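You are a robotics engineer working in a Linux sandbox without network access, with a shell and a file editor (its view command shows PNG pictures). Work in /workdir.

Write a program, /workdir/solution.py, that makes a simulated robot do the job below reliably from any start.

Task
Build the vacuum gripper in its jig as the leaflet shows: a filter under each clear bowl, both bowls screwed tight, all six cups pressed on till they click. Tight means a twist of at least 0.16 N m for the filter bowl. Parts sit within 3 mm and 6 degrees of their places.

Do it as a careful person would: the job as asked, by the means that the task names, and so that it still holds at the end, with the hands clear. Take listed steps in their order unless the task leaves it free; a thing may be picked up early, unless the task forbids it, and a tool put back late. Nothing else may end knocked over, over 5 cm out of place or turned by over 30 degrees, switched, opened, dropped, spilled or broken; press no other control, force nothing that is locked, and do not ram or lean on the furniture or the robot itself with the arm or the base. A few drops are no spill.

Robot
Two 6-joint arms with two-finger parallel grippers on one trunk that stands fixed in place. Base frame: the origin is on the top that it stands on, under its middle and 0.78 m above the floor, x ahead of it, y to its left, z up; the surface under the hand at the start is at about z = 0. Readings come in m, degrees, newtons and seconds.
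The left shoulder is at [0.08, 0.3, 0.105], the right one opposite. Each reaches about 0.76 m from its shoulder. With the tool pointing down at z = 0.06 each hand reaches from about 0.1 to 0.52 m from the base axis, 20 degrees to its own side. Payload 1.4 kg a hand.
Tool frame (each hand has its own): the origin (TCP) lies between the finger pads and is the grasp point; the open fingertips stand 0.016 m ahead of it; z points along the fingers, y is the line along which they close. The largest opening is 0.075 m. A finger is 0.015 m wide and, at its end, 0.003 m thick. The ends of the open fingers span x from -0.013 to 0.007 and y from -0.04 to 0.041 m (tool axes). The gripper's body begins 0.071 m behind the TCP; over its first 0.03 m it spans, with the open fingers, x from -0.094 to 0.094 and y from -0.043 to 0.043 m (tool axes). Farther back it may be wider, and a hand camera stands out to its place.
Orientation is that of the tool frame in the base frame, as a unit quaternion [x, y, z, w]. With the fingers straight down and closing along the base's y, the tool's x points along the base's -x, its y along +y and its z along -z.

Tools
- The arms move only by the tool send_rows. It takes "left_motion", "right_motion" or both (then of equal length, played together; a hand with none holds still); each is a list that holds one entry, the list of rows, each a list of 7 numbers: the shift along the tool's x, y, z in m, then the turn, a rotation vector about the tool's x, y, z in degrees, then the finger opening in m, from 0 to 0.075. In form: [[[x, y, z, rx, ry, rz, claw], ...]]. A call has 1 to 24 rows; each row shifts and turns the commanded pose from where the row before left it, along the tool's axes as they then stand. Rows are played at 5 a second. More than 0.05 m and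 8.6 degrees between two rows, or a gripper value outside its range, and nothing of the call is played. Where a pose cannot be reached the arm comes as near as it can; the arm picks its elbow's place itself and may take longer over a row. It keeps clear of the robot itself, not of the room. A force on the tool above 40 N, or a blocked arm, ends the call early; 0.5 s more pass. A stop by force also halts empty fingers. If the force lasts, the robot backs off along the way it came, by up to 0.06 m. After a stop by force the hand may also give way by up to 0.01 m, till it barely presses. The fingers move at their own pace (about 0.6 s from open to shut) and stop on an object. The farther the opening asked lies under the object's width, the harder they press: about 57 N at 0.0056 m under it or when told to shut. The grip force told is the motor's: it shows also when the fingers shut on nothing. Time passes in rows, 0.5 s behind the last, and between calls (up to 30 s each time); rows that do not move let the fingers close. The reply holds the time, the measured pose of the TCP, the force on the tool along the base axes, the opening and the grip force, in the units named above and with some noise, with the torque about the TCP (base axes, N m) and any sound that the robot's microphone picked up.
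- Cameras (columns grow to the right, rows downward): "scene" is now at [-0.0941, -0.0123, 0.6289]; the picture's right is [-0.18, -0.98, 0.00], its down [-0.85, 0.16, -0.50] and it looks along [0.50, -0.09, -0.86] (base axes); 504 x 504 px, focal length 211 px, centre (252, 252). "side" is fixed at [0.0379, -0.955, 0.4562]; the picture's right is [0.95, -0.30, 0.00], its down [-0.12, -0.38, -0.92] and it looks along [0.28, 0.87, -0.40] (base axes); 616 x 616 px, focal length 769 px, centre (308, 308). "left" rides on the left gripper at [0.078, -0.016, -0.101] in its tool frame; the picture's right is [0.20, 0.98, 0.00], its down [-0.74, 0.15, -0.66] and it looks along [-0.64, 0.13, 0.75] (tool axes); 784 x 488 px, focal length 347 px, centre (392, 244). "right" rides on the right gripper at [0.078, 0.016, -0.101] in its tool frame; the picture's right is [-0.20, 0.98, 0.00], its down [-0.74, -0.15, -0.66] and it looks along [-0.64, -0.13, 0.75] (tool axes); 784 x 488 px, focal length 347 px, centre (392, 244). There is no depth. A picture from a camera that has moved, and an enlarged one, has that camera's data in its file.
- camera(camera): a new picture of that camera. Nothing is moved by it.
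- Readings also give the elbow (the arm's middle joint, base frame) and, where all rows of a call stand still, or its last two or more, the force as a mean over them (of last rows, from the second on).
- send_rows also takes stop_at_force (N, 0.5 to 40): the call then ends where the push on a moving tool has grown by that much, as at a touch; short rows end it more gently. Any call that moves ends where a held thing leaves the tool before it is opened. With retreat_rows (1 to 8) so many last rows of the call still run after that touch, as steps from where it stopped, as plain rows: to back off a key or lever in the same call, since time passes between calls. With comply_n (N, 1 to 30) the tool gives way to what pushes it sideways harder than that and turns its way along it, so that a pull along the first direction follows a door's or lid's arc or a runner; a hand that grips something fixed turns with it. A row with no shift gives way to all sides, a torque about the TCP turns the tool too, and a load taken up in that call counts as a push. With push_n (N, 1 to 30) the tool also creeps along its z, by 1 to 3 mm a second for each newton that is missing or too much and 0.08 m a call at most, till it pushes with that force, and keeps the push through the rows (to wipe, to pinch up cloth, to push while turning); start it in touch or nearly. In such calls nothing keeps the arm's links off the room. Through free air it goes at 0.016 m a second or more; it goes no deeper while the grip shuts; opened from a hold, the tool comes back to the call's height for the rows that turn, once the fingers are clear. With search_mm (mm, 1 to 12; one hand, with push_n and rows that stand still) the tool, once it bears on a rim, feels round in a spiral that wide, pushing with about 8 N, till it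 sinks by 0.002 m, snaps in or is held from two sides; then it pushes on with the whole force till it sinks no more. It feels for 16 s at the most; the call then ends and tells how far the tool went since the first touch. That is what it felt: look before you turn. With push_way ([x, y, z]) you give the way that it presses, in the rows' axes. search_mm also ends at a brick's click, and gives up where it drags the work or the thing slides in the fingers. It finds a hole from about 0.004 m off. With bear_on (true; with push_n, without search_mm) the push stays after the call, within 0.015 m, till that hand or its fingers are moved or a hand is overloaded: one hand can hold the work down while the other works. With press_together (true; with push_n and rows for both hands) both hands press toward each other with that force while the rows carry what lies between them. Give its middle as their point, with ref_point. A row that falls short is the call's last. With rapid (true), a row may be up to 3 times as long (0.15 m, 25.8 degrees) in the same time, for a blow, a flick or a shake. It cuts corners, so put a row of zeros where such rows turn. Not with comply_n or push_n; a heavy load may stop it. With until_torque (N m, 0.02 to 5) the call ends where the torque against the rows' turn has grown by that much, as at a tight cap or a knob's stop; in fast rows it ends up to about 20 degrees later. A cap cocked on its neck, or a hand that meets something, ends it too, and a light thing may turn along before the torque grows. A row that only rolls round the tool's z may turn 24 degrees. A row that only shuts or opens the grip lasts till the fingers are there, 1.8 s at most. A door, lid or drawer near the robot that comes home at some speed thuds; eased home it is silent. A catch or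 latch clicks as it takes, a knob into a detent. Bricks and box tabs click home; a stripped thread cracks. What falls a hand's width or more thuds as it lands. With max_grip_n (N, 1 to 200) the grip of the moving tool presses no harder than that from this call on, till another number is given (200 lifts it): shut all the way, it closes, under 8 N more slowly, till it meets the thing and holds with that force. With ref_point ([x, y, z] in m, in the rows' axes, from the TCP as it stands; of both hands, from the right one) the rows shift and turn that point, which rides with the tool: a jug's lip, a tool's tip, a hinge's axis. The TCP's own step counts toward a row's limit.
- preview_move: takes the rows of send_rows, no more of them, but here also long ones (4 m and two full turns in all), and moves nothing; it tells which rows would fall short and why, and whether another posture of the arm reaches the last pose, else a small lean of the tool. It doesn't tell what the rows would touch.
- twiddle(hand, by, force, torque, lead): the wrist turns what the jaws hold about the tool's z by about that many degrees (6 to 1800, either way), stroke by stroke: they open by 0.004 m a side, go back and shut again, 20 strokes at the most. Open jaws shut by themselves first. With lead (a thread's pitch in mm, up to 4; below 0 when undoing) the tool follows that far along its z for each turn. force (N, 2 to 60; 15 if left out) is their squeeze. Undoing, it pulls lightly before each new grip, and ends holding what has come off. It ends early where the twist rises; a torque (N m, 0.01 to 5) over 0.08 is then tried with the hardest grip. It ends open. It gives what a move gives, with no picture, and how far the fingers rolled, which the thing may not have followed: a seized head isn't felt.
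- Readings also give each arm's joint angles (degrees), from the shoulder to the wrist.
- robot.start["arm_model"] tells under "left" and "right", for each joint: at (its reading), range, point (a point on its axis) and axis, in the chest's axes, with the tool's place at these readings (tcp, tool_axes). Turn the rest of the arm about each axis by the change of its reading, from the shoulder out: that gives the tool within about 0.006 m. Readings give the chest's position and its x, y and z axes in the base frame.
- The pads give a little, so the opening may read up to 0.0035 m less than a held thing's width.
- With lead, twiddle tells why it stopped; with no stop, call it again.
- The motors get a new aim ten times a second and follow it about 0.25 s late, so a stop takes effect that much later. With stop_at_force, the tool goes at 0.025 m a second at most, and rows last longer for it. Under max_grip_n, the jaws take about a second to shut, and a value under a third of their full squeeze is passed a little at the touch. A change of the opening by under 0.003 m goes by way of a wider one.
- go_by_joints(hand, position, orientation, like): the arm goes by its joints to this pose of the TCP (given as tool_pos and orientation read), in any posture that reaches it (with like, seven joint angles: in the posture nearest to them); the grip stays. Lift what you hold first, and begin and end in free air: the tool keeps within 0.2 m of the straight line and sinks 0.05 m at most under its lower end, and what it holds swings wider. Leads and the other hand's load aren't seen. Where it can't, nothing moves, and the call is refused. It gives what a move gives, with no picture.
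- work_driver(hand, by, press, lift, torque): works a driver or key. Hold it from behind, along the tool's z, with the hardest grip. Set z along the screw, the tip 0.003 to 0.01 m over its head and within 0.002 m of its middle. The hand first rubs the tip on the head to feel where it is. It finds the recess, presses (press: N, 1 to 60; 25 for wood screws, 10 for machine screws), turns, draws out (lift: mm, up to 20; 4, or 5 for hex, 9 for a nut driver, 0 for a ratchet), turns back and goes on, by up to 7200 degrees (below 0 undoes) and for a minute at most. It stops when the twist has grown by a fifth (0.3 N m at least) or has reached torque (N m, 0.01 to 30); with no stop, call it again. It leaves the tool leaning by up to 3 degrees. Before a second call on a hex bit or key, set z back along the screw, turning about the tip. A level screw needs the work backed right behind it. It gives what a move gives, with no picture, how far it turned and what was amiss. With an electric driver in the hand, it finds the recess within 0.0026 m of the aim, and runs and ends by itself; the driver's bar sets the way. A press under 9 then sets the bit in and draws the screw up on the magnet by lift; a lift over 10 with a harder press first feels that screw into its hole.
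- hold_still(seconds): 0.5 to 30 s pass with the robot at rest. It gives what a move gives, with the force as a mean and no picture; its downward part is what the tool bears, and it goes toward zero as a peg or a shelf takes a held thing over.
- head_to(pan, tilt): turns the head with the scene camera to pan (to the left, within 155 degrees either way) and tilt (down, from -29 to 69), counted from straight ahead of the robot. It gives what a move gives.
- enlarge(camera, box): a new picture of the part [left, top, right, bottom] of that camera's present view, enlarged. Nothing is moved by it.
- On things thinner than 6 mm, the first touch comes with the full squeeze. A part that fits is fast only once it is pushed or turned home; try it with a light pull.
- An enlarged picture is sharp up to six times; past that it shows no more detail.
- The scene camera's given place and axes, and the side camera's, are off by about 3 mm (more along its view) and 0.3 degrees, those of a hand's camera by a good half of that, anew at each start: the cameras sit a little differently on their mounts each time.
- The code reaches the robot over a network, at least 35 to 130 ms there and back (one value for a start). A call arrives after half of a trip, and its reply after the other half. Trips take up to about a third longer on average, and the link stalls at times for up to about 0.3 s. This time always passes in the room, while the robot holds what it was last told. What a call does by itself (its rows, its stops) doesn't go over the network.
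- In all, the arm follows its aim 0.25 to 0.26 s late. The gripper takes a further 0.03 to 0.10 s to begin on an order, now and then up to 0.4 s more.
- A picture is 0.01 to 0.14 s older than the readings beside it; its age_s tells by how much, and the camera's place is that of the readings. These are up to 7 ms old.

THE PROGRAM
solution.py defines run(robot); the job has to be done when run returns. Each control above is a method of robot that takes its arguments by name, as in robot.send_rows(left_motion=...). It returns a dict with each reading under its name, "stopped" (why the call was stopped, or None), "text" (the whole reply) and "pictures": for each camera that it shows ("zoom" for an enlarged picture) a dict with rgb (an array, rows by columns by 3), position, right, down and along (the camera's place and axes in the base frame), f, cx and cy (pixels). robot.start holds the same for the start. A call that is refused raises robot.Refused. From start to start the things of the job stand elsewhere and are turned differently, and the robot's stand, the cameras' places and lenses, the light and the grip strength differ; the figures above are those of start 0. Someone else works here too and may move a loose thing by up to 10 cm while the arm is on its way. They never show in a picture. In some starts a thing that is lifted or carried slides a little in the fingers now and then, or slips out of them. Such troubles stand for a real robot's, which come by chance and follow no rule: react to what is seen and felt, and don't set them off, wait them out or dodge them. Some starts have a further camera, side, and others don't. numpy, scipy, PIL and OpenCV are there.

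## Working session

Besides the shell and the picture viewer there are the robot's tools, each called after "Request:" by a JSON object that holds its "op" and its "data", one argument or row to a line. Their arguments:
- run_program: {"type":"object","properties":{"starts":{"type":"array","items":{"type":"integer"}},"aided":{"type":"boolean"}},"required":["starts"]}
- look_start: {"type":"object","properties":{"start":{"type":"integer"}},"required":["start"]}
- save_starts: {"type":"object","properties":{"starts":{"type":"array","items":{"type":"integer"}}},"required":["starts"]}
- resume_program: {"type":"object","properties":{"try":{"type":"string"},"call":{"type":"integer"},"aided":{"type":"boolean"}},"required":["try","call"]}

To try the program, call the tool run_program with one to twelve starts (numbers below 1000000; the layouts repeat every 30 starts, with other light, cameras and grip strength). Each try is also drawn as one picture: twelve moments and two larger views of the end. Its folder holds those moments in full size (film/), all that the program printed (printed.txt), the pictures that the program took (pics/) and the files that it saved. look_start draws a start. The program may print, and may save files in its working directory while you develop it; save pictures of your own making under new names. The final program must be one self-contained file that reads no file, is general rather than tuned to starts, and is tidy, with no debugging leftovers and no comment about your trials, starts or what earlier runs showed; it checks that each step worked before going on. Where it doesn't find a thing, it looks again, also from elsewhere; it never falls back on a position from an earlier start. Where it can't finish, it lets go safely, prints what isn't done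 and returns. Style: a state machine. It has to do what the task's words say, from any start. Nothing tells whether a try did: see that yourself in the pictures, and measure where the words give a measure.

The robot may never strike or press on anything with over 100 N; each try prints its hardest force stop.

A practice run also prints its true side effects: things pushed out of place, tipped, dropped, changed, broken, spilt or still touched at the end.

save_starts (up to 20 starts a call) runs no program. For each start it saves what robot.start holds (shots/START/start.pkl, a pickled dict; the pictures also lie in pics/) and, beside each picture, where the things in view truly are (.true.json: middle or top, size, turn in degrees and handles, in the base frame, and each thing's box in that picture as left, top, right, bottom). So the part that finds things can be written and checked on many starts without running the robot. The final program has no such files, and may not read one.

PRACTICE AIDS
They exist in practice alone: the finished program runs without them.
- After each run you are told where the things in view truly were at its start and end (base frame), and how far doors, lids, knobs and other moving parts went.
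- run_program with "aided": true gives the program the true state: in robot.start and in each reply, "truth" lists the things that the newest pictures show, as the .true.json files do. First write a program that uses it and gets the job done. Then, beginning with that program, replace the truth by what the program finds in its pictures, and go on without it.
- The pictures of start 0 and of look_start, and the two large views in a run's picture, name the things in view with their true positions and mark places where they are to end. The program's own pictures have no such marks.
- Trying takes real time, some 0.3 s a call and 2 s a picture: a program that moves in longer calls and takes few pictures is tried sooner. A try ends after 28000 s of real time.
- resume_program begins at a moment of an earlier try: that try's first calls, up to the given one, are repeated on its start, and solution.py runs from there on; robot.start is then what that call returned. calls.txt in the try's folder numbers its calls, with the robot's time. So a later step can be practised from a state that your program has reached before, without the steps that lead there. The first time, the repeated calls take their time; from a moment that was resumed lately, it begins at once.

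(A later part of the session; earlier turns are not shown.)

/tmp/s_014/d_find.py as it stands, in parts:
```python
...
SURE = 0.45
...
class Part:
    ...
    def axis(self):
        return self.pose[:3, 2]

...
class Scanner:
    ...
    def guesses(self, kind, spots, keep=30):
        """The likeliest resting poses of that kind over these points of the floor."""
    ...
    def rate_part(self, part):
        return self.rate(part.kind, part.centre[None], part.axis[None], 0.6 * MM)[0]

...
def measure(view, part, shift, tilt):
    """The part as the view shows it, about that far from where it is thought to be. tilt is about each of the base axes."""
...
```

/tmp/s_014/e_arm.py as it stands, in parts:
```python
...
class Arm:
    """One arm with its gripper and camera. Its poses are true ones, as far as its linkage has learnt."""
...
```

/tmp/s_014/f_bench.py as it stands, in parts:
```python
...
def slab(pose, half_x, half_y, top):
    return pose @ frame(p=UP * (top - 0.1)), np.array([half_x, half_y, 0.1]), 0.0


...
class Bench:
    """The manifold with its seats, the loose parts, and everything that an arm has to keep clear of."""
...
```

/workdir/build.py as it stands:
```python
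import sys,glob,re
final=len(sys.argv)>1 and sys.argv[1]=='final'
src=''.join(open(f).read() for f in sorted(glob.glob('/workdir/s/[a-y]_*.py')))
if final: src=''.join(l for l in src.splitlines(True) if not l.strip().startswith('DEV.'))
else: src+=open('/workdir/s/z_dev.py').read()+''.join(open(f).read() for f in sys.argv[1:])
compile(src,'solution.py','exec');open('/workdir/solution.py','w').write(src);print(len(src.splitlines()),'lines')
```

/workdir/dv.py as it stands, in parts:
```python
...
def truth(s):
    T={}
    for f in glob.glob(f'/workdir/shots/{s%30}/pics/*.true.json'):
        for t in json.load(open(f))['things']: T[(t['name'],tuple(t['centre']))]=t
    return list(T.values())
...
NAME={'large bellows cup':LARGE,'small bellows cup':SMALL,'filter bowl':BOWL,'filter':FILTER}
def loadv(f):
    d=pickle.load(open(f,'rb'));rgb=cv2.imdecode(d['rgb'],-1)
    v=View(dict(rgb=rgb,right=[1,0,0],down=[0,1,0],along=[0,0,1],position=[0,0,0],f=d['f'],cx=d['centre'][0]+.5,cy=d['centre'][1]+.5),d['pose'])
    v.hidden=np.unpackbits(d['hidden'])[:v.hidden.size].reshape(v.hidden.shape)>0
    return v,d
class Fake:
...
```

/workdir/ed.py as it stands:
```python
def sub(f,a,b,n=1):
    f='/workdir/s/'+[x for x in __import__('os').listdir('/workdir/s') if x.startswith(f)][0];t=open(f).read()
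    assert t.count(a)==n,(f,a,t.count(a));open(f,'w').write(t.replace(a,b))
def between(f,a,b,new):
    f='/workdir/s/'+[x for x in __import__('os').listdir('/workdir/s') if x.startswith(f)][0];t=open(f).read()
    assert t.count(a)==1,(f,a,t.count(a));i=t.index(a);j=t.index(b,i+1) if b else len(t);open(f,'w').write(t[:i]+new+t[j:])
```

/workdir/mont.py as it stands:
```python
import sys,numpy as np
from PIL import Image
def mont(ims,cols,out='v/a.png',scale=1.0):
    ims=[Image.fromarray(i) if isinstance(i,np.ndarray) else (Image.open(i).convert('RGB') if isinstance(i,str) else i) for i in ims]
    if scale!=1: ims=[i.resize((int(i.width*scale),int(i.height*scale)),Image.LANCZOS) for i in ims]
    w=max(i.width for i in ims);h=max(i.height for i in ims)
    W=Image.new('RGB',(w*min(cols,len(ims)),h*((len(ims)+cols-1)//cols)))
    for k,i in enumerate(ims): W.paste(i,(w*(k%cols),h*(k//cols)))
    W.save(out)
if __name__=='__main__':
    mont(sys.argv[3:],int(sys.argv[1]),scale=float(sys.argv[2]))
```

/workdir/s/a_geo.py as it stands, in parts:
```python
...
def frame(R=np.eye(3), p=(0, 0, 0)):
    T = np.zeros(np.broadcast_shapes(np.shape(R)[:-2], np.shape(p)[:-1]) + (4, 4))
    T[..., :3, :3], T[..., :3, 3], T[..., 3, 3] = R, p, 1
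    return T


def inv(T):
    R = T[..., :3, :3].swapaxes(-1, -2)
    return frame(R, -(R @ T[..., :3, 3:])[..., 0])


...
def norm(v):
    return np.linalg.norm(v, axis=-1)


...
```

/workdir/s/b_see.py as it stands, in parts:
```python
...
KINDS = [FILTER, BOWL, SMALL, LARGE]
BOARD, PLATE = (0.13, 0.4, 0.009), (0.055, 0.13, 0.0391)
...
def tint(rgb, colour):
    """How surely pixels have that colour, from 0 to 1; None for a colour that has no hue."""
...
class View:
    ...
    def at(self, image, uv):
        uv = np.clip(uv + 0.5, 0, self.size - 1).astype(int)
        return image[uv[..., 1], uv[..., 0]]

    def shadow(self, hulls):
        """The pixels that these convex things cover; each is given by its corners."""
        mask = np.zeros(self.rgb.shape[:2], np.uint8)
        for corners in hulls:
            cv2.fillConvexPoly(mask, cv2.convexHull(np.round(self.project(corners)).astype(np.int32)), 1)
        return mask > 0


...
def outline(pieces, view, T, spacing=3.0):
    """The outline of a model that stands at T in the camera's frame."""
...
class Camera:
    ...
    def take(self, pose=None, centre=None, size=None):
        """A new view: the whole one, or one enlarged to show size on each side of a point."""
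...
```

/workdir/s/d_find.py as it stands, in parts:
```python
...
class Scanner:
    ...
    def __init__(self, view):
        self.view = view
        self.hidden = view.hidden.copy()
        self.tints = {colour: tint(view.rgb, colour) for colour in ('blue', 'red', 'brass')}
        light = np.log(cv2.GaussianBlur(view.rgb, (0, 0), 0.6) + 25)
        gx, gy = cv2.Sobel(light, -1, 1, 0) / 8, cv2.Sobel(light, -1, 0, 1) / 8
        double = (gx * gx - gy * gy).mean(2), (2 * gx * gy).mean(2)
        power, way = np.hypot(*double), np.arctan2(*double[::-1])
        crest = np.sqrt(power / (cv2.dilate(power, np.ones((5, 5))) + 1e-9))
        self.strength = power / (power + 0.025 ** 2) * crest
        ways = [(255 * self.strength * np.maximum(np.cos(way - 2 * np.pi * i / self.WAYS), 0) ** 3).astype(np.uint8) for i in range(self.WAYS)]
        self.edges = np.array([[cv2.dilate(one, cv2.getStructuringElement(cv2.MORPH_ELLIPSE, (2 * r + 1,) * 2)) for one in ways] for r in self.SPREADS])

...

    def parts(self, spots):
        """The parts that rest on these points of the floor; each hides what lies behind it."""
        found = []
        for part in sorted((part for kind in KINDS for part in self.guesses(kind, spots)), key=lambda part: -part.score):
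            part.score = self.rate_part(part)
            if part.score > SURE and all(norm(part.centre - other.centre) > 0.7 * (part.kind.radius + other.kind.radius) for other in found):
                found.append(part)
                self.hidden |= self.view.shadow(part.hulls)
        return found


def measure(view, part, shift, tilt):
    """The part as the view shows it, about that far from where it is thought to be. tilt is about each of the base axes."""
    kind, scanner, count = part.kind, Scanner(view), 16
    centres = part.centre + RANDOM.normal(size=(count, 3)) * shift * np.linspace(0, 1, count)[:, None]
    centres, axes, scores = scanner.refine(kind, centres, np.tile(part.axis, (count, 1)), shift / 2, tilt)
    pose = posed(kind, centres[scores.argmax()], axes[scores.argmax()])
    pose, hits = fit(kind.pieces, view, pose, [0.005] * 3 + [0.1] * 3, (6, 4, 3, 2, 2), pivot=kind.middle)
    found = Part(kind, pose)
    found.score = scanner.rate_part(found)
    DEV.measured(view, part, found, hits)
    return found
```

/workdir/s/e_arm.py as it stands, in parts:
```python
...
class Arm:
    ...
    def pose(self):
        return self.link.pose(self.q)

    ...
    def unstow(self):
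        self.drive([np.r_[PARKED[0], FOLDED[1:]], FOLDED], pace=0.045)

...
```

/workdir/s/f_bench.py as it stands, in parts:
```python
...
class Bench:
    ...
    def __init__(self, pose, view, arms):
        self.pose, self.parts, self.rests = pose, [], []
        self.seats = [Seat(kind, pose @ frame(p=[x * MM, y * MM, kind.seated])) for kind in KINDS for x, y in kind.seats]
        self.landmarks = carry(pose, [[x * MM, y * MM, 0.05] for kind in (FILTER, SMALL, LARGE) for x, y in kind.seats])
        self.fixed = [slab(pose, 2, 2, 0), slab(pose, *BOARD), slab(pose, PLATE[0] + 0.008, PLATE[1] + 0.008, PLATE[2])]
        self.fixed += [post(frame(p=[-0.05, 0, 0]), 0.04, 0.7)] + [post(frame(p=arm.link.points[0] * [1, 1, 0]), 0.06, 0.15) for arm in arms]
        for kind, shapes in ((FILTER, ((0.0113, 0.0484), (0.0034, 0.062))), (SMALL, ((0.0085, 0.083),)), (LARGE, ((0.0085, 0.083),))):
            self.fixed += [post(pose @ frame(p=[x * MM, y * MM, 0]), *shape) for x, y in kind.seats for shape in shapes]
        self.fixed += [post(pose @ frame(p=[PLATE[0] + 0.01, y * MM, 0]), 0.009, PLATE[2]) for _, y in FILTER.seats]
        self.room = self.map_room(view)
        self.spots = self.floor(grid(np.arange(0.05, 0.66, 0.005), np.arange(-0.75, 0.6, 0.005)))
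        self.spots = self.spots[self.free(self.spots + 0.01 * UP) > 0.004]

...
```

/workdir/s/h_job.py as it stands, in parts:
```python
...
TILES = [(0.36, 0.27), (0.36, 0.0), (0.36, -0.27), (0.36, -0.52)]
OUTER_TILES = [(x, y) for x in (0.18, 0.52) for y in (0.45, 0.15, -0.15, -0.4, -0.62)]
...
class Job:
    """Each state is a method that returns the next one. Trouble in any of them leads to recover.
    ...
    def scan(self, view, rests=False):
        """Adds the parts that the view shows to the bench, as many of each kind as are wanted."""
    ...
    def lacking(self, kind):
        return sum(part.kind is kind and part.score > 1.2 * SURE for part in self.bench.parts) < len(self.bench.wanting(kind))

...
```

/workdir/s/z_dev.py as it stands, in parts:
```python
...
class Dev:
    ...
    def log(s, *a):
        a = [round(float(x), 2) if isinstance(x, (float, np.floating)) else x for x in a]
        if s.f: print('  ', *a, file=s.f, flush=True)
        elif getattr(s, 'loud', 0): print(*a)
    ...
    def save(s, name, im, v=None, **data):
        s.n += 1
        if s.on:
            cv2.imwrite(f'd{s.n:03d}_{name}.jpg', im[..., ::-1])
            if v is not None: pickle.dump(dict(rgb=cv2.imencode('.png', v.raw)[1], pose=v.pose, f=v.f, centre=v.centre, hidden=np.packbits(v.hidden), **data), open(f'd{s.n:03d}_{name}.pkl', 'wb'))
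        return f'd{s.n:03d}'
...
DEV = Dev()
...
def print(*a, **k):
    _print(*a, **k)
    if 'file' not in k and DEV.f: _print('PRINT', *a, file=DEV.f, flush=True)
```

```bash
cd /workdir && cat > e1.py <<'EOF'
from ed import *
sub('f',"""        self.fixed = [slab(pose, 2, 2, 0), slab(pose, *BOARD), slab(pose, PLATE[0] + 0.008, PLATE[1] + 0.008, PLATE[2])]
""","""        self.fixed = [slab(pose, 2, 2, 0), slab(pose, *BOARD), slab(pose, PLATE[0] + 0.008, PLATE[1] + 0.008, PLATE[2])]
        self.fixed.append((pose @ frame(p=[1.05, 1.2 + BOARD[1], 0]), np.ones(3), 0.0))    # the curtain beyond the board's left end
""")
EOF
python e1.py; cat > x/survey.py <<'EOF'
def _survey(self):
    for xy in TILES + OUTER_TILES:
        v = self.head.take(self.overview.pose, np.r_[xy, 0.02], 0.2); DEV.save('scan', v.raw, v)
    for arm in self.arms:
        arm.unstow()
    return None
_survey.__name__ = 'survey'
Job.survey = _survey
EOF
python build.py x/survey.py
```

```text
1566 lines
```

Request:
{"op": "run_program", "data": {
  "starts": [98,106,111,112,113,115,101,105,107,108,109,110]
}}

```text
start 98: the program ran to its end; ended at 34 s after 29 calls; force stops 0; side effects: none; picture: runs/019_start98/film.png
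truly, at the start (base frame, m): filter middle [0.248, -0.062, 0.023], turned 37.0 degrees; filter middle [0.357, -0.566, 0.023], turned -146.0 degrees; filter bowl middle [0.173, -0.004, 0.031], turned -70.0 degrees; filter bowl middle [0.196, -0.547, 0.031], turned -108.0 degrees; large bellows cup middle [0.325, 0.125, 0.026], turned -90.0 degrees; small bellows cup middle [0.231, 0.056, 0.026], turned -36.0 degrees; large bellows cup middle [0.325, 0.045, 0.026], turned -90.0 degrees; large bellows cup middle [0.245, 0.125, 0.026], turned -90.0 degrees; small bellows cup middle [0.304, -0.554, 0.026], turned -85.0 degrees; large bellows cup middle [0.422, -0.369, 0.017], turned 98.0 degrees; letter m middle [0.511, -0.288, 0.03], turned -98.0 degrees; gripper manifold middle [0.274, -0.22, 0.046], turned -90.0 degrees; gripper kit board middle [0.265, -0.22, 0.016], turned -90.0 degrees; letter r middle [0.591, -0.504, 0.072], turned -101.0 degrees; gripper leaflet middle [0.5, -0.015, 0.133], turned -90.0 degrees; capital letter s middle [0.642, -0.518, 0.072], turned -105.0 degrees
truly, at the end (base frame, m): filter middle [0.248, -0.062, 0.023], turned 37.0 degrees; filter middle [0.357, -0.566, 0.023], turned -146.0 degrees; filter bowl middle [0.173, -0.004, 0.031], turned -70.0 degrees; filter bowl middle [0.196, -0.547, 0.031], turned -108.0 degrees; large bellows cup middle [0.325, 0.125, 0.026], turned -90.0 degrees; small bellows cup middle [0.231, 0.056, 0.026], turned -36.0 degrees; large bellows cup middle [0.325, 0.045, 0.026], turned -90.0 degrees; large bellows cup middle [0.245, 0.125, 0.026], turned -90.0 degrees; small bellows cup middle [0.304, -0.554, 0.026], turned -85.0 degrees; large bellows cup middle [0.422, -0.369, 0.017], turned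 98.0 degrees; gripper manifold middle [0.274, -0.22, 0.046], turned -90.0 degrees; gripper kit board middle [0.265, -0.22, 0.016], turned -90.0 degrees; letter m middle [0.511, -0.288, 0.03], turned -98.0 degrees; gripper leaflet middle [0.5, -0.015, 0.133], turned -90.0 degrees

start 106: the program ran to its end; ended at 36 s after 29 calls; force stops 0; side effects: none; picture: runs/019_start106/film.png
truly, at the start (base frame, m): filter middle [0.418, -0.151, 0.023], turned 15.0 degrees; filter middle [0.443, -0.433, 0.023], turned -110.0 degrees; filter bowl middle [0.208, 0.083, 0.031], turned 167.0 degrees; filter bowl middle [0.302, -0.556, 0.031], turned 81.0 degrees; large bellows cup middle [0.375, 0.125, 0.026], turned -90.0 degrees; small bellows cup middle [0.262, 0.031, 0.026], turned -58.0 degrees; large bellows cup middle [0.375, 0.045, 0.026], turned -90.0 degrees; large bellows cup middle [0.304, 0.139, 0.026], turned 6.0 degrees; small bellows cup middle [0.298, -0.607, 0.026], turned 108.0 degrees; large bellows cup middle [0.443, -0.295, 0.026], turned -168.0 degrees; gripper manifold middle [0.324, -0.22, 0.046], turned -90.0 degrees; gripper kit board middle [0.315, -0.22, 0.016], turned -90.0 degrees; letter m middle [0.561, -0.288, 0.03], turned -98.0 degrees; gripper leaflet middle [0.55, -0.015, 0.133], turned -90.0 degrees; letter r middle [0.641, -0.504, 0.072], turned -101.0 degrees; letter a middle [0.64, -0.564, 0.072], turned -11.0 degrees
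truly, at the end (base frame, m): filter middle [0.418, -0.151, 0.023], turned 15.0 degrees; filter middle [0.443, -0.433, 0.023], turned -110.0 degrees; filter bowl middle [0.208, 0.083, 0.031], turned 167.0 degrees; filter bowl middle [0.302, -0.556, 0.031], turned 81.0 degrees; large bellows cup middle [0.375, 0.125, 0.026], turned -90.0 degrees; small bellows cup middle [0.262, 0.031, 0.026], turned -58.0 degrees; large bellows cup middle [0.375, 0.045, 0.026], turned -90.0 degrees; large bellows cup middle [0.304, 0.139, 0.026], turned 6.0 degrees; small bellows cup middle [0.298, -0.607, 0.026], turned 108.0 degrees; large bellows cup middle [0.443, -0.295, 0.026], turned -168.0 degrees; gripper manifold middle [0.324, -0.22, 0.046], turned -90.0 degrees; gripper kit board middle [0.315, -0.22, 0.016], turned -90.0 degrees; letter m middle [0.561, -0.288, 0.03], turned -98.0 degrees

start 111: the program ran to its end; ended at 35 s after 29 calls; force stops 0; side effects: none; picture: runs/019_start111/film.png
truly, at the start (base frame, m): filter middle [0.474, -0.245, 0.009], turned 90.0 degrees; filter middle [0.265, -0.456, 0.023], turned -74.0 degrees; filter bowl middle [0.215, -0.105, 0.031], turned -146.0 degrees; filter bowl middle [0.389, -0.393, 0.031], turned 169.0 degrees; large bellows cup middle [0.375, 0.225, 0.026], turned -90.0 degrees; small bellows cup middle [0.262, 0.23, 0.026], turned -16.0 degrees; large bellows cup middle [0.375, 0.145, 0.026], turned -90.0 degrees; large bellows cup middle [0.242, 0.171, 0.026], turned -31.0 degrees; small bellows cup middle [0.282, -0.507, 0.026], turned 45.0 degrees; large bellows cup middle [0.474, -0.192, 0.017], turned -14.0 degrees; gripper manifold middle [0.324, -0.12, 0.046], turned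 -90.0 degrees; letter m middle [0.561, -0.188, 0.03], turned -98.0 degrees; gripper kit board middle [0.315, -0.12, 0.016], turned -90.0 degrees; gripper leaflet middle [0.55, 0.085, 0.133], turned -90.0 degrees; letter r middle [0.641, -0.404, 0.072], turned -101.0 degrees; letter a middle [0.64, -0.464, 0.072], turned -11.0 degrees
truly, at the end (base frame, m): filter middle [0.474, -0.245, 0.009], turned 90.0 degrees; filter middle [0.265, -0.456, 0.023], turned -74.0 degrees; filter bowl middle [0.215, -0.105, 0.031], turned -146.0 degrees; filter bowl middle [0.389, -0.393, 0.031], turned 169.0 degrees; large bellows cup middle [0.375, 0.225, 0.026], turned -90.0 degrees; small bellows cup middle [0.262, 0.23, 0.026], turned -16.0 degrees; large bellows cup middle [0.375, 0.145, 0.026], turned -90.0 degrees; large bellows cup middle [0.242, 0.171, 0.026], turned -31.0 degrees; small bellows cup middle [0.282, -0.507, 0.026], turned 45.0 degrees; large bellows cup middle [0.474, -0.192, 0.017], turned -14.0 degrees; gripper manifold middle [0.324, -0.12, 0.046], turned -90.0 degrees; gripper kit board middle [0.315, -0.12, 0.016], turned -90.0 degrees; letter m middle [0.561, -0.188, 0.03], turned -98.0 degrees; gripper leaflet middle [0.55, 0.085, 0.133], turned -90.0 degrees

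start 112: the program ran to its end; ended at 34 s after 29 calls; force stops 0; side effects: none; picture: runs/019_start112/film.png
truly, at the start (base frame, m): filter middle [0.363, -0.075, 0.023], turned -74.0 degrees; filter middle [0.307, -0.485, 0.023], turned 115.0 degrees; filter bowl middle [0.165, -0.18, 0.031], turned -50.0 degrees; filter bowl middle [0.337, -0.558, 0.031], turned 61.0 degrees; large bellows cup middle [0.325, 0.175, 0.026], turned -90.0 degrees; small bellows cup middle [0.193, 0.141, 0.026], turned -25.0 degrees; large bellows cup middle [0.325, 0.095, 0.026], turned -90.0 degrees; large bellows cup middle [0.241, 0.084, 0.026], turned -109.0 degrees; small bellows cup middle [0.366, -0.471, 0.026], turned 162.0 degrees; large bellows cup middle [0.441, -0.42, 0.017], turned 34.0 degrees; gripper leaflet middle [0.5, 0.035, 0.133], turned -90.0 degrees; gripper manifold middle [0.274, -0.17, 0.046], turned -90.0 degrees; gripper kit board middle [0.265, -0.17, 0.016], turned -90.0 degrees; letter a middle [0.59, -0.514, 0.072], turned -11.0 degrees; letter r middle [0.591, -0.454, 0.072], turned -101.0 degrees; letter w middle [0.609, -0.584, 0.072], turned -101.0 degrees
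truly, at the end (base frame, m): filter middle [0.363, -0.075, 0.023], turned -74.0 degrees; filter middle [0.307, -0.485, 0.023], turned 115.0 degrees; filter bowl middle [0.165, -0.18, 0.031], turned -50.0 degrees; filter bowl middle [0.337, -0.558, 0.031], turned 61.0 degrees; large bellows cup middle [0.325, 0.175, 0.026], turned -90.0 degrees; small bellows cup middle [0.193, 0.141, 0.026], turned -25.0 degrees; large bellows cup middle [0.325, 0.095, 0.026], turned -90.0 degrees; large bellows cup middle [0.241, 0.084, 0.026], turned -109.0 degrees; small bellows cup middle [0.366, -0.471, 0.026], turned 162.0 degrees; large bellows cup middle [0.441, -0.42, 0.017], turned 34.0 degrees; gripper manifold middle [0.274, -0.17, 0.046], turned -90.0 degrees; gripper kit board middle [0.265, -0.17, 0.016], turned -90.0 degrees; letter m middle [0.511, -0.238, 0.03], turned -98.0 degrees; gripper leaflet middle [0.5, 0.035, 0.133], turned -90.0 degrees; letter r middle [0.591, -0.454, 0.072], turned -101.0 degrees

start 113: the program ran to its end; ended at 34 s after 29 calls; force stops 0; side effects: none; picture: runs/019_start113/film.png
truly, at the start (base frame, m): filter middle [0.426, -0.078, 0.023], turned -55.0 degrees; filter middle [0.282, -0.511, 0.023], turned 98.0 degrees; filter bowl middle [0.214, -0.172, 0.031], turned -155.0 degrees; filter bowl middle [0.392, -0.485, 0.031], turned -32.0 degrees; large bellows cup middle [0.375, 0.175, 0.026], turned -90.0 degrees; small bellows cup middle [0.246, 0.117, 0.026], turned -90.0 degrees; large bellows cup middle [0.375, 0.095, 0.026], turned -90.0 degrees; large bellows cup middle [0.295, 0.175, 0.026], turned -90.0 degrees; small bellows cup middle [0.341, -0.369, 0.026], turned 116.0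 degrees; large bellows cup middle [0.36, -0.422, 0.026], turned -75.0 degrees; gripper leaflet middle [0.55, 0.035, 0.133], turned -90.0 degrees; gripper manifold middle [0.324, -0.17, 0.046], turned -90.0 degrees; gripper kit board middle [0.315, -0.17, 0.016], turned -90.0 degrees; letter a middle [0.64, -0.514, 0.072], turned -11.0 degrees; letter r middle [0.641, -0.454, 0.072], turned -101.0 degrees; letter m middle [0.561, -0.238, 0.03], turned -98.0 degrees
truly, at the end (base frame, m): filter middle [0.426, -0.078, 0.023], turned -55.0 degrees; filter middle [0.282, -0.511, 0.023], turned 98.0 degrees; filter bowl middle [0.214, -0.172, 0.031], turned -155.0 degrees; filter bowl middle [0.392, -0.485, 0.031], turned -32.0 degrees; large bellows cup middle [0.375, 0.175, 0.026], turned -90.0 degrees; small bellows cup middle [0.246, 0.117, 0.026], turned -90.0 degrees; large bellows cup middle [0.375, 0.095, 0.026], turned -90.0 degrees; large bellows cup middle [0.295, 0.175, 0.026], turned -90.0 degrees; small bellows cup middle [0.341, -0.369, 0.026], turned 116.0 degrees; large bellows cup middle [0.36, -0.422, 0.026], turned -75.0 degrees; gripper manifold middle [0.324, -0.17, 0.046], turned -90.0 degrees; gripper kit board middle [0.315, -0.17, 0.016], turned -90.0 degrees; letter m middle [0.561, -0.238, 0.03], turned -98.0 degrees; gripper leaflet middle [0.55, 0.035, 0.133], turned -90.0 degrees

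start 115: the program ran to its end; ended at 36 s after 29 calls; force stops 0; side effects: none; picture: runs/019_start115/film.png
truly, at the start (base frame, m): filter middle [0.409, -0.033, 0.023], turned -180.0 degrees; filter middle [0.489, -0.5, 0.014], turned 81.0 degrees; filter bowl middle [0.227, -0.084, 0.031], turned -85.0 degrees; filter bowl middle [0.53, -0.333, 0.022], turned -122.0 degrees; large bellows cup middle [0.375, 0.175, 0.026], turned -90.0 degrees; small bellows cup middle [0.258, 0.122, 0.026], turned -73.0 degrees; large bellows cup middle [0.375, 0.095, 0.026], turned -90.0 degrees; large bellows cup middle [0.248, 0.174, 0.026], turned 28.0 degrees; small bellows cup middle [0.289, -0.496, 0.026], turned -173.0 degrees; large bellows cup middle [0.4, -0.537, 0.026], turned 48.0 degrees; gripper leaflet middle [0.55, 0.035, 0.133], turned -90.0 degrees; gripper manifold middle [0.324, -0.17, 0.046], turned -90.0 degrees; gripper kit board middle [0.315, -0.17, 0.016], turned -90.0 degrees; letter a middle [0.64, -0.514, 0.072], turned -11.0 degrees; letter r middle [0.641, -0.454, 0.072], turned -101.0 degrees; letter m middle [0.561, -0.238, 0.03], turned -98.0 degrees
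truly, at the end (base frame, m): filter middle [0.409, -0.033, 0.023], turned -180.0 degrees; filter middle [0.489, -0.5, 0.014], turned 81.0 degrees; filter bowl middle [0.227, -0.084, 0.031], turned -85.0 degrees; filter bowl middle [0.53, -0.333, 0.022], turned -122.0 degrees; large bellows cup middle [0.375, 0.175, 0.026], turned -90.0 degrees; small bellows cup middle [0.258, 0.122, 0.026], turned -73.0 degrees; large bellows cup middle [0.375, 0.095, 0.026], turned -90.0 degrees; large bellows cup middle [0.248, 0.174, 0.026], turned 28.0 degrees; small bellows cup middle [0.289, -0.496, 0.026], turned -173.0 degrees; large bellows cup middle [0.4, -0.537, 0.026], turned 48.0 degrees; gripper manifold middle [0.324, -0.17, 0.046], turned -90.0 degrees; gripper kit board middle [0.315, -0.17, 0.016], turned -90.0 degrees; letter m middle [0.561, -0.238, 0.03], turned -98.0 degrees; gripper leaflet middle [0.55, 0.035, 0.133], turned -90.0 degrees

start 101: the program ran to its end; ended at 39 s after 32 calls; force stops 0; side effects: none; picture: runs/019_start101/film.png
truly, at the start (base frame, m): filter middle [0.375, -0.213, 0.023], turned 118.0 degrees; filter middle [0.366, -0.412, 0.023], turned -51.0 degrees; filter bowl middle [0.238, 0.046, 0.031], turned -49.0 degrees; filter bowl middle [0.384, -0.356, 0.031], turned 146.0 degrees; large bellows cup middle [0.325, 0.175, 0.026], turned -90.0 degrees; small bellows cup middle [0.256, 0.158, 0.026], turned 104.0 degrees; large bellows cup middle [0.325, 0.095, 0.026], turned -90.0 degrees; large bellows cup middle [0.191, 0.127, 0.026], turned 80.0 degrees; small bellows cup middle [0.191, -0.383, 0.026], turned -132.0 degrees; large bellows cup middle [0.369, -0.256, 0.026], turned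 1.0 degrees; letter m middle [0.511, -0.238, 0.03], turned -98.0 degrees; gripper manifold middle [0.274, -0.17, 0.046], turned -90.0 degrees; gripper kit board middle [0.265, -0.17, 0.016], turned -90.0 degrees; letter r middle [0.591, -0.454, 0.072], turned -101.0 degrees; gripper leaflet middle [0.5, 0.035, 0.133], turned -90.0 degrees; letter a middle [0.59, -0.514, 0.072], turned -11.0 degrees
truly, at the end (base frame, m): filter middle [0.375, -0.213, 0.023], turned 118.0 degrees; filter middle [0.366, -0.412, 0.023], turned -51.0 degrees; filter bowl middle [0.238, 0.046, 0.031], turned -49.0 degrees; filter bowl middle [0.384, -0.356, 0.031], turned 146.0 degrees; large bellows cup middle [0.325, 0.175, 0.026], turned -90.0 degrees; small bellows cup middle [0.256, 0.158, 0.026], turned 104.0 degrees; large bellows cup middle [0.325, 0.095, 0.026], turned -90.0 degrees; large bellows cup middle [0.191, 0.127, 0.026], turned 80.0 degrees; small bellows cup middle [0.191, -0.383, 0.026], turned -132.0 degrees; large bellows cup middle [0.369, -0.256, 0.026], turned 1.0 degrees; gripper manifold middle [0.274, -0.17, 0.046], turned -90.0 degrees; gripper kit board middle [0.265, -0.17, 0.016], turned -90.0 degrees; letter m middle [0.511, -0.238, 0.03], turned -98.0 degrees; gripper leaflet middle [0.5, 0.035, 0.133], turned -90.0 degrees; letter r middle [0.591, -0.454, 0.072], turned -101.0 degrees

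start 105: the program ran to its end; ended at 36 s after 29 calls; force stops 0; side effects: none; picture: runs/019_start105/film.png
truly, at the start (base frame, m): filter middle [0.363, 0.034, 0.023], turned -168.0 degrees; filter middle [0.259, -0.441, 0.023], turned 111.0 degrees; filter bowl middle [0.368, -0.084, 0.031], turned 97.0 degrees; filter bowl middle [0.391, -0.237, 0.031], turned -99.0 degrees; large bellows cup middle [0.325, 0.275, 0.026], turned -90.0 degrees; small bellows cup middle [0.227, 0.202, 0.026], turned -54.0 degrees; large bellows cup middle [0.325, 0.195, 0.026], turned -90.0 degrees; large bellows cup middle [0.268, 0.267, 0.026], turned 47.0 degrees; small bellows cup middle [0.416, -0.178, 0.011], turned -77.0 degrees; large bellows cup middle [0.388, -0.381, 0.026], turned 176.0 degrees; gripper leaflet middle [0.5, 0.135, 0.133], turned -90.0 degrees; letter r middle [0.591, -0.354, 0.072], turned -101.0 degrees; letter m middle [0.511, -0.138, 0.03], turned -98.0 degrees; letter box middle [0.616, -0.433, 0.047], turned -102.0 degrees; gripper manifold middle [0.274, -0.07, 0.046], turned -90.0 degrees; gripper kit board middle [0.265, -0.07, 0.016], turned -90.0 degrees
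truly, at the end (base frame, m): filter middle [0.363, 0.034, 0.023], turned -168.0 degrees; filter middle [0.259, -0.441, 0.023], turned 111.0 degrees; filter bowl middle [0.368, -0.084, 0.031], turned 97.0 degrees; filter bowl middle [0.391, -0.237, 0.031], turned -99.0 degrees; large bellows cup middle [0.325, 0.275, 0.026], turned -90.0 degrees; small bellows cup middle [0.227, 0.202, 0.026], turned -54.0 degrees; large bellows cup middle [0.325, 0.195, 0.026], turned -90.0 degrees; large bellows cup middle [0.268, 0.267, 0.026], turned 47.0 degrees; small bellows cup middle [0.416, -0.178, 0.011], turned -77.0 degrees; large bellows cup middle [0.388, -0.381, 0.026], turned 176.0 degrees; gripper manifold middle [0.274, -0.07, 0.046], turned -90.0 degrees; gripper kit board middle [0.265, -0.07, 0.016], turned -90.0 degrees; gripper leaflet middle [0.5, 0.135, 0.133], turned -90.0 degrees; letter m middle [0.511, -0.138, 0.03], turned -98.0 degrees; letter r middle [0.591, -0.354, 0.072], turned -101.0 degrees; letter a middle [0.59, -0.414, 0.072], turned -11.0 degrees

start 107: the program ran to its end; ended at 34 s after 29 calls; force stops 0; side effects: none; picture: runs/019_start107/film.png
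truly, at the start (base frame, m): filter middle [0.366, 0.045, 0.023], turned 117.0 degrees; filter middle [0.21, -0.423, 0.023], turned 26.0 degrees; filter bowl middle [0.174, 0.228, 0.031], turned -40.0 degrees; filter bowl middle [0.388, -0.403, 0.031], turned 83.0 degrees; large bellows cup middle [0.325, 0.275, 0.026], turned -90.0 degrees; small bellows cup middle [0.245, 0.195, 0.026], turned -90.0 degrees; large bellows cup middle [0.325, 0.195, 0.026], turned -90.0 degrees; large bellows cup middle [0.258, 0.262, 0.026], turned -124.0 degrees; small bellows cup middle [0.484, -0.209, 0.017], turned 50.0 degrees; large bellows cup middle [0.41, -0.176, 0.017], turned 109.0 degrees; gripper leaflet middle [0.5, 0.135, 0.133], turned -90.0 degrees; letter r middle [0.591, -0.354, 0.072], turned -101.0 degrees; letter m middle [0.511, -0.138, 0.03], turned -98.0 degrees; letter a middle [0.59, -0.414, 0.072], turned -11.0 degrees; capital letter s middle [0.642, -0.368, 0.072], turned -105.0 degrees; letter box middle [0.616, -0.433, 0.047], turned -102.0 degrees
truly, at the end (base frame, m): filter middle [0.366, 0.045, 0.023], turned 117.0 degrees; filter middle [0.21, -0.423, 0.023], turned 26.0 degrees; filter bowl middle [0.174, 0.228, 0.031], turned -40.0 degrees; filter bowl middle [0.388, -0.403, 0.031], turned 83.0 degrees; large bellows cup middle [0.325, 0.275, 0.026], turned -90.0 degrees; small bellows cup middle [0.245, 0.195, 0.026], turned -90.0 degrees; large bellows cup middle [0.325, 0.195, 0.026], turned -90.0 degrees; large bellows cup middle [0.258, 0.262, 0.026], turned -124.0 degrees; small bellows cup middle [0.484, -0.209, 0.017], turned 50.0 degrees; large bellows cup middle [0.41, -0.176, 0.017], turned 109.0 degrees; gripper manifold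 middle [0.274, -0.07, 0.046], turned -90.0 degrees; gripper kit board middle [0.265, -0.07, 0.016], turned -90.0 degrees; gripper leaflet middle [0.5, 0.135, 0.133], turned -90.0 degrees; letter m middle [0.511, -0.138, 0.03], turned -98.0 degrees; letter r middle [0.591, -0.354, 0.072], turned -101.0 degrees; letter a middle [0.59, -0.414, 0.072], turned -11.0 degrees

start 108: the program ran to its end; ended at 37 s after 32 calls; force stops 0; side effects: none; picture: runs/019_start108/film.png
truly, at the start (base frame, m): filter middle [0.419, -0.006, 0.023], turned 167.0 degrees; filter middle [0.46, -0.222, 0.014], turned -53.0 degrees; filter bowl middle [0.314, 0.036, 0.031], turned 22.0 degrees; filter bowl middle [0.486, -0.274, 0.022], turned -66.0 degrees; large bellows cup middle [0.375, 0.175, 0.026], turned -90.0 degrees; small bellows cup middle [0.25, 0.109, 0.026], turned 178.0 degrees; large bellows cup middle [0.375, 0.095, 0.026], turned -90.0 degrees; large bellows cup middle [0.259, 0.167, 0.026], turned -164.0 degrees; small bellows cup middle [0.411, -0.531, 0.026], turned -46.0 degrees; large bellows cup middle [0.329, -0.519, 0.026], turned 112.0 degrees; gripper manifold middle [0.324, -0.17, 0.046], turned -90.0 degrees; gripper kit board middle [0.315, -0.17, 0.016], turned -90.0 degrees; letter m middle [0.561, -0.238, 0.03], turned -98.0 degrees; letter r middle [0.641, -0.454, 0.072], turned -101.0 degrees; gripper leaflet middle [0.55, 0.035, 0.133], turned -90.0 degrees; letter a middle [0.64, -0.514, 0.072], turned -11.0 degrees
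truly, at the end (base frame, m): filter middle [0.419, -0.006, 0.023], turned 167.0 degrees; filter middle [0.46, -0.222, 0.014], turned -53.0 degrees; filter bowl middle [0.314, 0.036, 0.031], turned 22.0 degrees; filter bowl middle [0.486, -0.274, 0.022], turned -66.0 degrees; large bellows cup middle [0.375, 0.175, 0.026], turned -90.0 degrees; small bellows cup middle [0.25, 0.109, 0.026], turned 178.0 degrees; large bellows cup middle [0.375, 0.095, 0.026], turned -90.0 degrees; large bellows cup middle [0.259, 0.167, 0.026], turned -164.0 degrees; small bellows cup middle [0.411, -0.531, 0.026], turned -46.0 degrees; large bellows cup middle [0.329, -0.519, 0.026], turned 112.0 degrees; gripper manifold middle [0.324, -0.17, 0.046], turned -90.0 degrees; gripper kit board middle [0.315, -0.17, 0.016], turned -90.0 degrees; letter m middle [0.561, -0.238, 0.03], turned -98.0 degrees; gripper leaflet middle [0.55, 0.035, 0.133], turned -90.0 degrees

start 109: the program ran to its end; ended at 35 s after 29 calls; force stops 0; side effects: none; picture: runs/019_start109/film.png
truly, at the start (base frame, m): filter middle [0.426, -0.068, 0.023], turned 90.0 degrees; filter middle [0.397, -0.384, 0.023], turned -82.0 degrees; filter bowl middle [0.229, 0.111, 0.031], turned -126.0 degrees; filter bowl middle [0.479, -0.284, 0.022], turned 158.0 degrees; large bellows cup middle [0.375, 0.175, 0.026], turned -90.0 degrees; small bellows cup middle [0.322, 0.126, 0.026], turned 38.0 degrees; large bellows cup middle [0.375, 0.095, 0.026], turned -90.0 degrees; large bellows cup middle [0.295, 0.175, 0.026], turned -90.0 degrees; small bellows cup middle [0.466, -0.443, 0.011], turned 87.0 degrees; large bellows cup middle [0.389, -0.492, 0.026], turned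 25.0 degrees; gripper manifold middle [0.324, -0.17, 0.046], turned -90.0 degrees; gripper kit board middle [0.315, -0.17, 0.016], turned -90.0 degrees; letter m middle [0.561, -0.238, 0.03], turned -98.0 degrees; letter r middle [0.641, -0.454, 0.072], turned -101.0 degrees; gripper leaflet middle [0.55, 0.035, 0.133], turned -90.0 degrees; letter a middle [0.64, -0.514, 0.072], turned -11.0 degrees
truly, at the end (base frame, m): filter middle [0.426, -0.068, 0.023], turned 90.0 degrees; filter middle [0.397, -0.384, 0.023], turned -82.0 degrees; filter bowl middle [0.229, 0.111, 0.031], turned -126.0 degrees; filter bowl middle [0.479, -0.284, 0.022], turned 158.0 degrees; large bellows cup middle [0.375, 0.175, 0.026], turned -90.0 degrees; small bellows cup middle [0.322, 0.126, 0.026], turned 38.0 degrees; large bellows cup middle [0.375, 0.095, 0.026], turned -90.0 degrees; large bellows cup middle [0.295, 0.175, 0.026], turned -90.0 degrees; small bellows cup middle [0.466, -0.443, 0.011], turned 87.0 degrees; large bellows cup middle [0.389, -0.492, 0.026], turned 25.0 degrees; gripper manifold middle [0.324, -0.17, 0.046], turned -90.0 degrees; gripper kit board middle [0.315, -0.17, 0.016], turned -90.0 degrees; letter m middle [0.561, -0.238, 0.03], turned -98.0 degrees; gripper leaflet middle [0.55, 0.035, 0.133], turned -90.0 degrees

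start 110: the program ran to its end; ended at 33 s after 29 calls; force stops 0; side effects: none; picture: runs/019_start110/film.png
truly, at the start (base frame, m): filter middle [0.424, 0.009, 0.023], turned 21.0 degrees; filter middle [0.39, -0.564, 0.023], turned 58.0 degrees; filter bowl middle [0.205, -0.066, 0.031], turned -156.0 degrees; filter bowl middle [0.336, -0.51, 0.031], turned -101.0 degrees; large bellows cup middle [0.375, 0.175, 0.026], turned -90.0 degrees; small bellows cup middle [0.276, 0.097, 0.026], turned -11.0 degrees; large bellows cup middle [0.375, 0.095, 0.026], turned -90.0 degrees; large bellows cup middle [0.264, 0.177, 0.026], turned 70.0 degrees; small bellows cup middle [0.274, -0.426, 0.026], turned 135.0 degrees; large bellows cup middle [0.491, -0.235, 0.017], turned 6.0 degrees; gripper leaflet middle [0.55, 0.035, 0.133], turned -90.0 degrees; gripper manifold middle [0.324, -0.17, 0.046], turned -90.0 degrees; gripper kit board middle [0.315, -0.17, 0.016], turned -90.0 degrees; letter a middle [0.64, -0.514, 0.072], turned -11.0 degrees; letter r middle [0.641, -0.454, 0.072], turned -101.0 degrees; letter m middle [0.561, -0.238, 0.03], turned -98.0 degrees
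truly, at the end (base frame, m): filter middle [0.424, 0.009, 0.023], turned 21.0 degrees; filter middle [0.39, -0.564, 0.023], turned 58.0 degrees; filter bowl middle [0.205, -0.066, 0.031], turned -156.0 degrees; filter bowl middle [0.336, -0.51, 0.031], turned -101.0 degrees; large bellows cup middle [0.375, 0.175, 0.026], turned -90.0 degrees; small bellows cup middle [0.276, 0.097, 0.026], turned -11.0 degrees; large bellows cup middle [0.375, 0.095, 0.026], turned -90.0 degrees; large bellows cup middle [0.264, 0.177, 0.026], turned 70.0 degrees; small bellows cup middle [0.274, -0.426, 0.026], turned 135.0 degrees; large bellows cup middle [0.491, -0.235, 0.017], turned 6.0 degrees; gripper manifold middle [0.324, -0.17, 0.046], turned -90.0 degrees; gripper kit board middle [0.315, -0.17, 0.016], turned -90.0 degrees; letter m middle [0.561, -0.238, 0.03], turned -98.0 degrees; gripper leaflet middle [0.55, 0.035, 0.133], turned -90.0 degrees
```

```bash
cd /workdir && grep -h located runs/019_start10[18]/log.txt runs/019_start1{05,12,15}/log.txt; cat > e1.py <<'EOF'
from ed import *
between('d','    def parts(self, spots):','def measure(','''    def shading(self, part):
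        """How well the light and dark along its outline fit a part that has no hue, from 0 to 1."""
        view = self.view
        line = outline(part.kind.pieces, view, inv(view.pose) @ part.pose, 2.0)
        if part.kind.colour in self.tints or not len(line.uv):
            return 1.0
        step = line.normals * view.f * 0.0016 / norm(part.centre - view.pose[:3, 3])
        inner, outer = view.at(self.grey, line.uv - step), view.at(self.grey, line.uv + step)
        light = (inner > outer + 0.05) & (inner > -0.5)
        tests = dict(white=light, fold=light, hole=inner < outer - 0.15, black=inner < -0.8, clear=inner > -1.0)
        return np.clip((np.mean([tests[colour][line.colours == colour].mean() for colour in set(line.colours)]) - 0.5) / 0.3, 0, 1)

    def parts(self, spots):
        """The parts that rest on these points of the floor; each hides what lies behind it."""
        trust = {part: (0.6 + 0.4 * self.shading(part)) * (1 if part.axis[2] > 0.9 else 0.93) for kind in KINDS for part in self.guesses(kind, spots)}
        found = []
        for part in sorted(trust, key=lambda part: -part.score * trust[part]):
            part.score = self.rate_part(part) * trust[part]
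            if part.score > SURE and all(norm(part.centre - other.centre) > 0.7 * (part.kind.radius + other.kind.radius) for other in found):
                found.append(part)
                self.hidden |= self.view.shadow(part.hulls)
        return found


''')
sub('d',"""        light = np.log(cv2.GaussianBlur(view.rgb, (0, 0), 0.6) + 25)
""","""        self.grey = np.log((view.rgb.mean(2) + 10) / (np.median(view.rgb) + 10))
        light = np.log(cv2.GaussianBlur(view.rgb, (0, 0), 0.6) + 25)
""")
EOF
python e1.py; cat > scan_test.py <<'EOF'
exec(open('/workdir/dv.py').read())
def true_parts(s):
    out=[]
    for t in truth(s):
        if t['name'] in NAME and all(norm(np.array(t['centre'])-c)>.005 for _,c,_ in out): out.append((NAME[t['name']],np.array(t['centre']),t['tilt']))
    return out
def setup(d):
    s=int(d.split('start')[-1]);r=Fake(s);arms=[Arm(r,h) for h in('left','right')]
    _,L=loadv(sorted(glob.glob(d+'/d00?_loc.pkl'))[-1]);ov,_=loadv(glob.glob(d+'/d00?_room.pkl')[0])
    j=Job.__new__(Job);j.bench=Bench(L['found'],ov,arms);j.ghosts=[];j.arms=arms
    return s,j
def one(d):
    s,j=setup(d);T=true_parts(s);b=j.bench;fs=sorted(glob.glob(d+'/d*_scan.pkl'));n=0;allf=[]
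    DEV.scanned=lambda v,f:allf.extend((p,n) for p in f)
    t0=time.time()
    for i,f in enumerate(fs[:14 if '019' in d else 4]):
        if i<4 or any(j.lacking(k) for k in KINDS):
            v=loadv(f)[0];j.scan(v);n+=1
    def lab(p):
        near=[t for t in T if t[0] is p.kind and norm(t[1]-p.centre)<.016]
        return '' if near and (near[0][2]<30)==(p.axis[2]>.9) else '?POSE' if near else '?FALSE%s'%np.round(p.centre-b.pose[:3,3],2)[:2]
    tag=lambda p:f"{p.kind.name[0]}{'' if p.axis[2]>.9 else '_'}{p.score:.2f}{lab(p)}"
    miss=[(k.name,c) for k,c,_ in T if not any(p.kind is k and norm(p.centre-c)<.016 for p in b.parts)]
    return f'{d[5:]} L{s%30} n={n} {time.time()-t0:.0f}s '+' '.join(tag(p) for p in sorted(b.parts,key=lambda p:p.kind.name))+(f' MISS {miss}' if miss else '')+' | '+' '.join(tag(p) for p,_ in allf if lab(p) and p not in b.parts and p.score>.5)
if __name__=='__main__':
    from multiprocessing import Pool
    cv2.setNumThreads(1)
    with Pool(2) as P:
        for r in P.imap(one,[d for a in sys.argv[1:] for d in sorted(glob.glob('runs/'+a+'*'))]): print(r,flush=True)
EOF
OMP_NUM_THREADS=1 OPENBLAS_NUM_THREADS=1 python scan_test.py 019 018
```

```text
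   located d001 [558.97 434.03   0.17] [ -0.    -0.01 -12.81] 5 0.01
   located d002 [ 264.75 -166.04   -0.02] [-0.   -0.01 -0.22] 250 0.55
   located d001 [619.06 306.37  -0.05] [-0.01  0.    6.75] 1 0.0
   located d002 [ 314.92 -170.4    -0.02] [ 0.    0.   -0.07] 257 0.55
   located d001 [263.33 -71.8    0.09] [-0.   -0.   -0.18] 348 0.77
   located d001 [ 267.64 -167.72    0.04] [ 0.   -0.   -0.28] 346 0.76
   located d001 [ 314.51 -163.85   -0.01] [0.   0.   0.05] 338 0.74
019_start101 L11 n=4 5s b0.74 b0.63 f0.68 f0.66 l0.78 l0.78 l0.78 l0.76 s0.74 s0.71 | 
019_start105 L15 n=4 5s b0.73 b0.65 f0.66 f0.61 l0.79 l0.77 l0.77 l0.76 s0.73 s_0.63 | 
019_start106 L16 n=4 6s b0.69 b0.69 f0.74 f0.65 l0.78 l0.77 l0.77 l0.75 s0.82 s0.67 | f0.74?FALSE[ 0.14 -0.22]
019_start107 L17 n=4 5s b0.71 b0.69 f0.67 f0.64 l0.81 l0.80 l0.78 l0.76 s0.71 s0.69 | 
019_start108 L18 n=4 5s b0.65 b0.64 f0.71 f0.61 l0.81 l0.79 l0.77 l0.76?FALSE[ 0.01 -0.35] s0.79 s0.67 | 
019_start109 L19 n=4 6s b0.74 b0.63 f0.77 f0.68 l0.80 l0.77 l0.76 l0.76 s0.70 s_0.58 | 
019_start110 L20 n=4 5s b0.74 b0.71 f0.77?FALSE[ 0.08 -0.4 ] f0.66 l0.80 l0.76 l0.75 l0.73 s0.81 s0.71 MISS [('filter', array([ 0.39, -0.56,  0.02]))] | 
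019_start111 L21 n=4 5s b0.71 b0.70 f_0.80 f0.71 l0.76 l0.76 l0.76 l0.74 s0.80 s0.70 | 
019_start112 L22 n=4 5s b0.64 b0.62 f0.64 f0.64 l0.81 l0.79 l0.79 l0.74 s0.78 s0.73 | f_0.50?FALSE[-0.12  0.27]
019_start113 L23 n=4 6s b0.70 b0.65 f0.66 f0.65 l0.80 l0.80 l0.78 l0.76 s0.80 s0.73 | 
019_start115 L25 n=4 5s b0.78 b0.63 f0.86 f0.65 l0.82 l0.80 l0.77 l0.77 s0.78 s0.73 | f_0.51?FALSE[ 0.23 -0.04]
019_start98 L8 n=4 5s b0.71 b0.71 f0.67 f0.66 l0.81 l0.78 l0.78 l0.78 s0.79 s0.77 | f_0.51?FALSE[-0.12  0.32]
018_start61 L1 n=4 5s b0.68 f0.71 f0.67 l0.81 l0.80 l0.78 l0.77 s0.80 s0.73 MISS [('bowl', array([ 0.15, -0.18,  0.03]))] | f_0.54?FALSE[-0.12  0.23]
018_start62 L2 n=4 5s b0.74 b0.72 f0.70 f0.57 l0.80 l0.79 l0.78 l0.76 s0.78 s0.69 | 
018_start63 L3 n=4 5s b0.77 b0.66 f0.70 f0.66 l0.81 l0.78 l0.77 l0.77 s0.78 s0.71 | 
018_start64 L4 n=4 5s b0.69 b0.68 f0.65 f0.58 l0.79 l0.74 l0.73 l_0.63 s0.72 s0.70 | 
018_start65 L5 n=4 5s b0.72 b0.57 f0.71 f0.65 l0.81 l0.78 l0.78 l0.71 s0.76 s0.71 | 
018_start66 L6 n=4 5s b0.72 b0.68 f0.73 f0.63 l0.80 l0.77 l0.76 l0.75 s0.77 s0.73 | f_0.53?FALSE[-0.12  0.23]
018_start67 L7 n=4 5s b0.70 b0.66 f0.72 f0.69 l0.80 l0.80 l0.79 l0.77 s0.79 s0.67 | multiprocessing.pool.RemoteTraceback: 
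"""
Traceback (most recent call last):
  File "/workdir/scan_test.py", line 13, in one
    s,j=setup(d);T=true_parts(s);b=j.bench;fs=sorted(glob.glob(d+'/d*_scan.pkl'));n=0;allf=[]
        ~~~~~^^^
  File "/workdir/scan_test.py", line 9, in setup
    _,L=loadv(sorted(glob.glob(d+'/d00?_loc.pkl'))[-1]);ov,_=loadv(glob.glob(d+'/d00?_room.pkl')[0])
              ~~~~~~~~~~~~~~~~~~~~~~~~~~~~~~~~~~~~^^^^
IndexError: list index out of range
"""

The above exception was the direct cause of the following exception:

Traceback (most recent call last):
  File "/workdir/scan_test.py", line 29, in <module>
    for r in P.imap(one,[d for a in sys.argv[1:] for d in sorted(glob.glob('runs/'+a+'*'))]): print(r,flush=True)
             ~~~~~~^^^^^^^^^^^^^^^^^^^^^^^^^^^^^^^^^^^^^^^^^^^^^^^^^^^^^^^^^^^^^^^^^^^^^^^^^
IndexError: list index out of range
```

```bash
cd /workdir && ls runs/019_start101/pics | head; cat > t.py <<'EOF'
exec(open('/workdir/dv.py').read())
ims=[]
for s in (101,108):
    f=sorted(glob.glob(f'runs/019_start{s}/pics/*scene*.png'));print(f)
    for g in f[:3]:
        im=np.array(Image.open(g).convert('RGB'))
        if im.shape[0]==504 and len(ims)<(2 if s==101 else 4):
            if '000_' in g: continue
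            ims+= [im,np.repeat((255*tint(cv2.GaussianBlur(im.astype(np.float32),(0,0),.8),'brass')).astype(np.uint8)[...,None],3,2)]
Image.fromarray(np.vstack([np.hstack(ims[:2]),np.hstack(ims[2:4])])).save('v/a.png')
EOF
python t.py
```

```text
000_left.json
000_left.png
000_right.json
000_right.png
000_scene.json
000_scene.png
000_side.json
000_side.png
012_scene.json
012_scene.png
['runs/019_start101/pics/000_scene.png', 'runs/019_start101/pics/012_scene.png', 'runs/019_start101/pics/015_scene.png']
['runs/019_start108/pics/000_scene.png', 'runs/019_start108/pics/012_scene.png', 'runs/019_start108/pics/015_scene.png']
```

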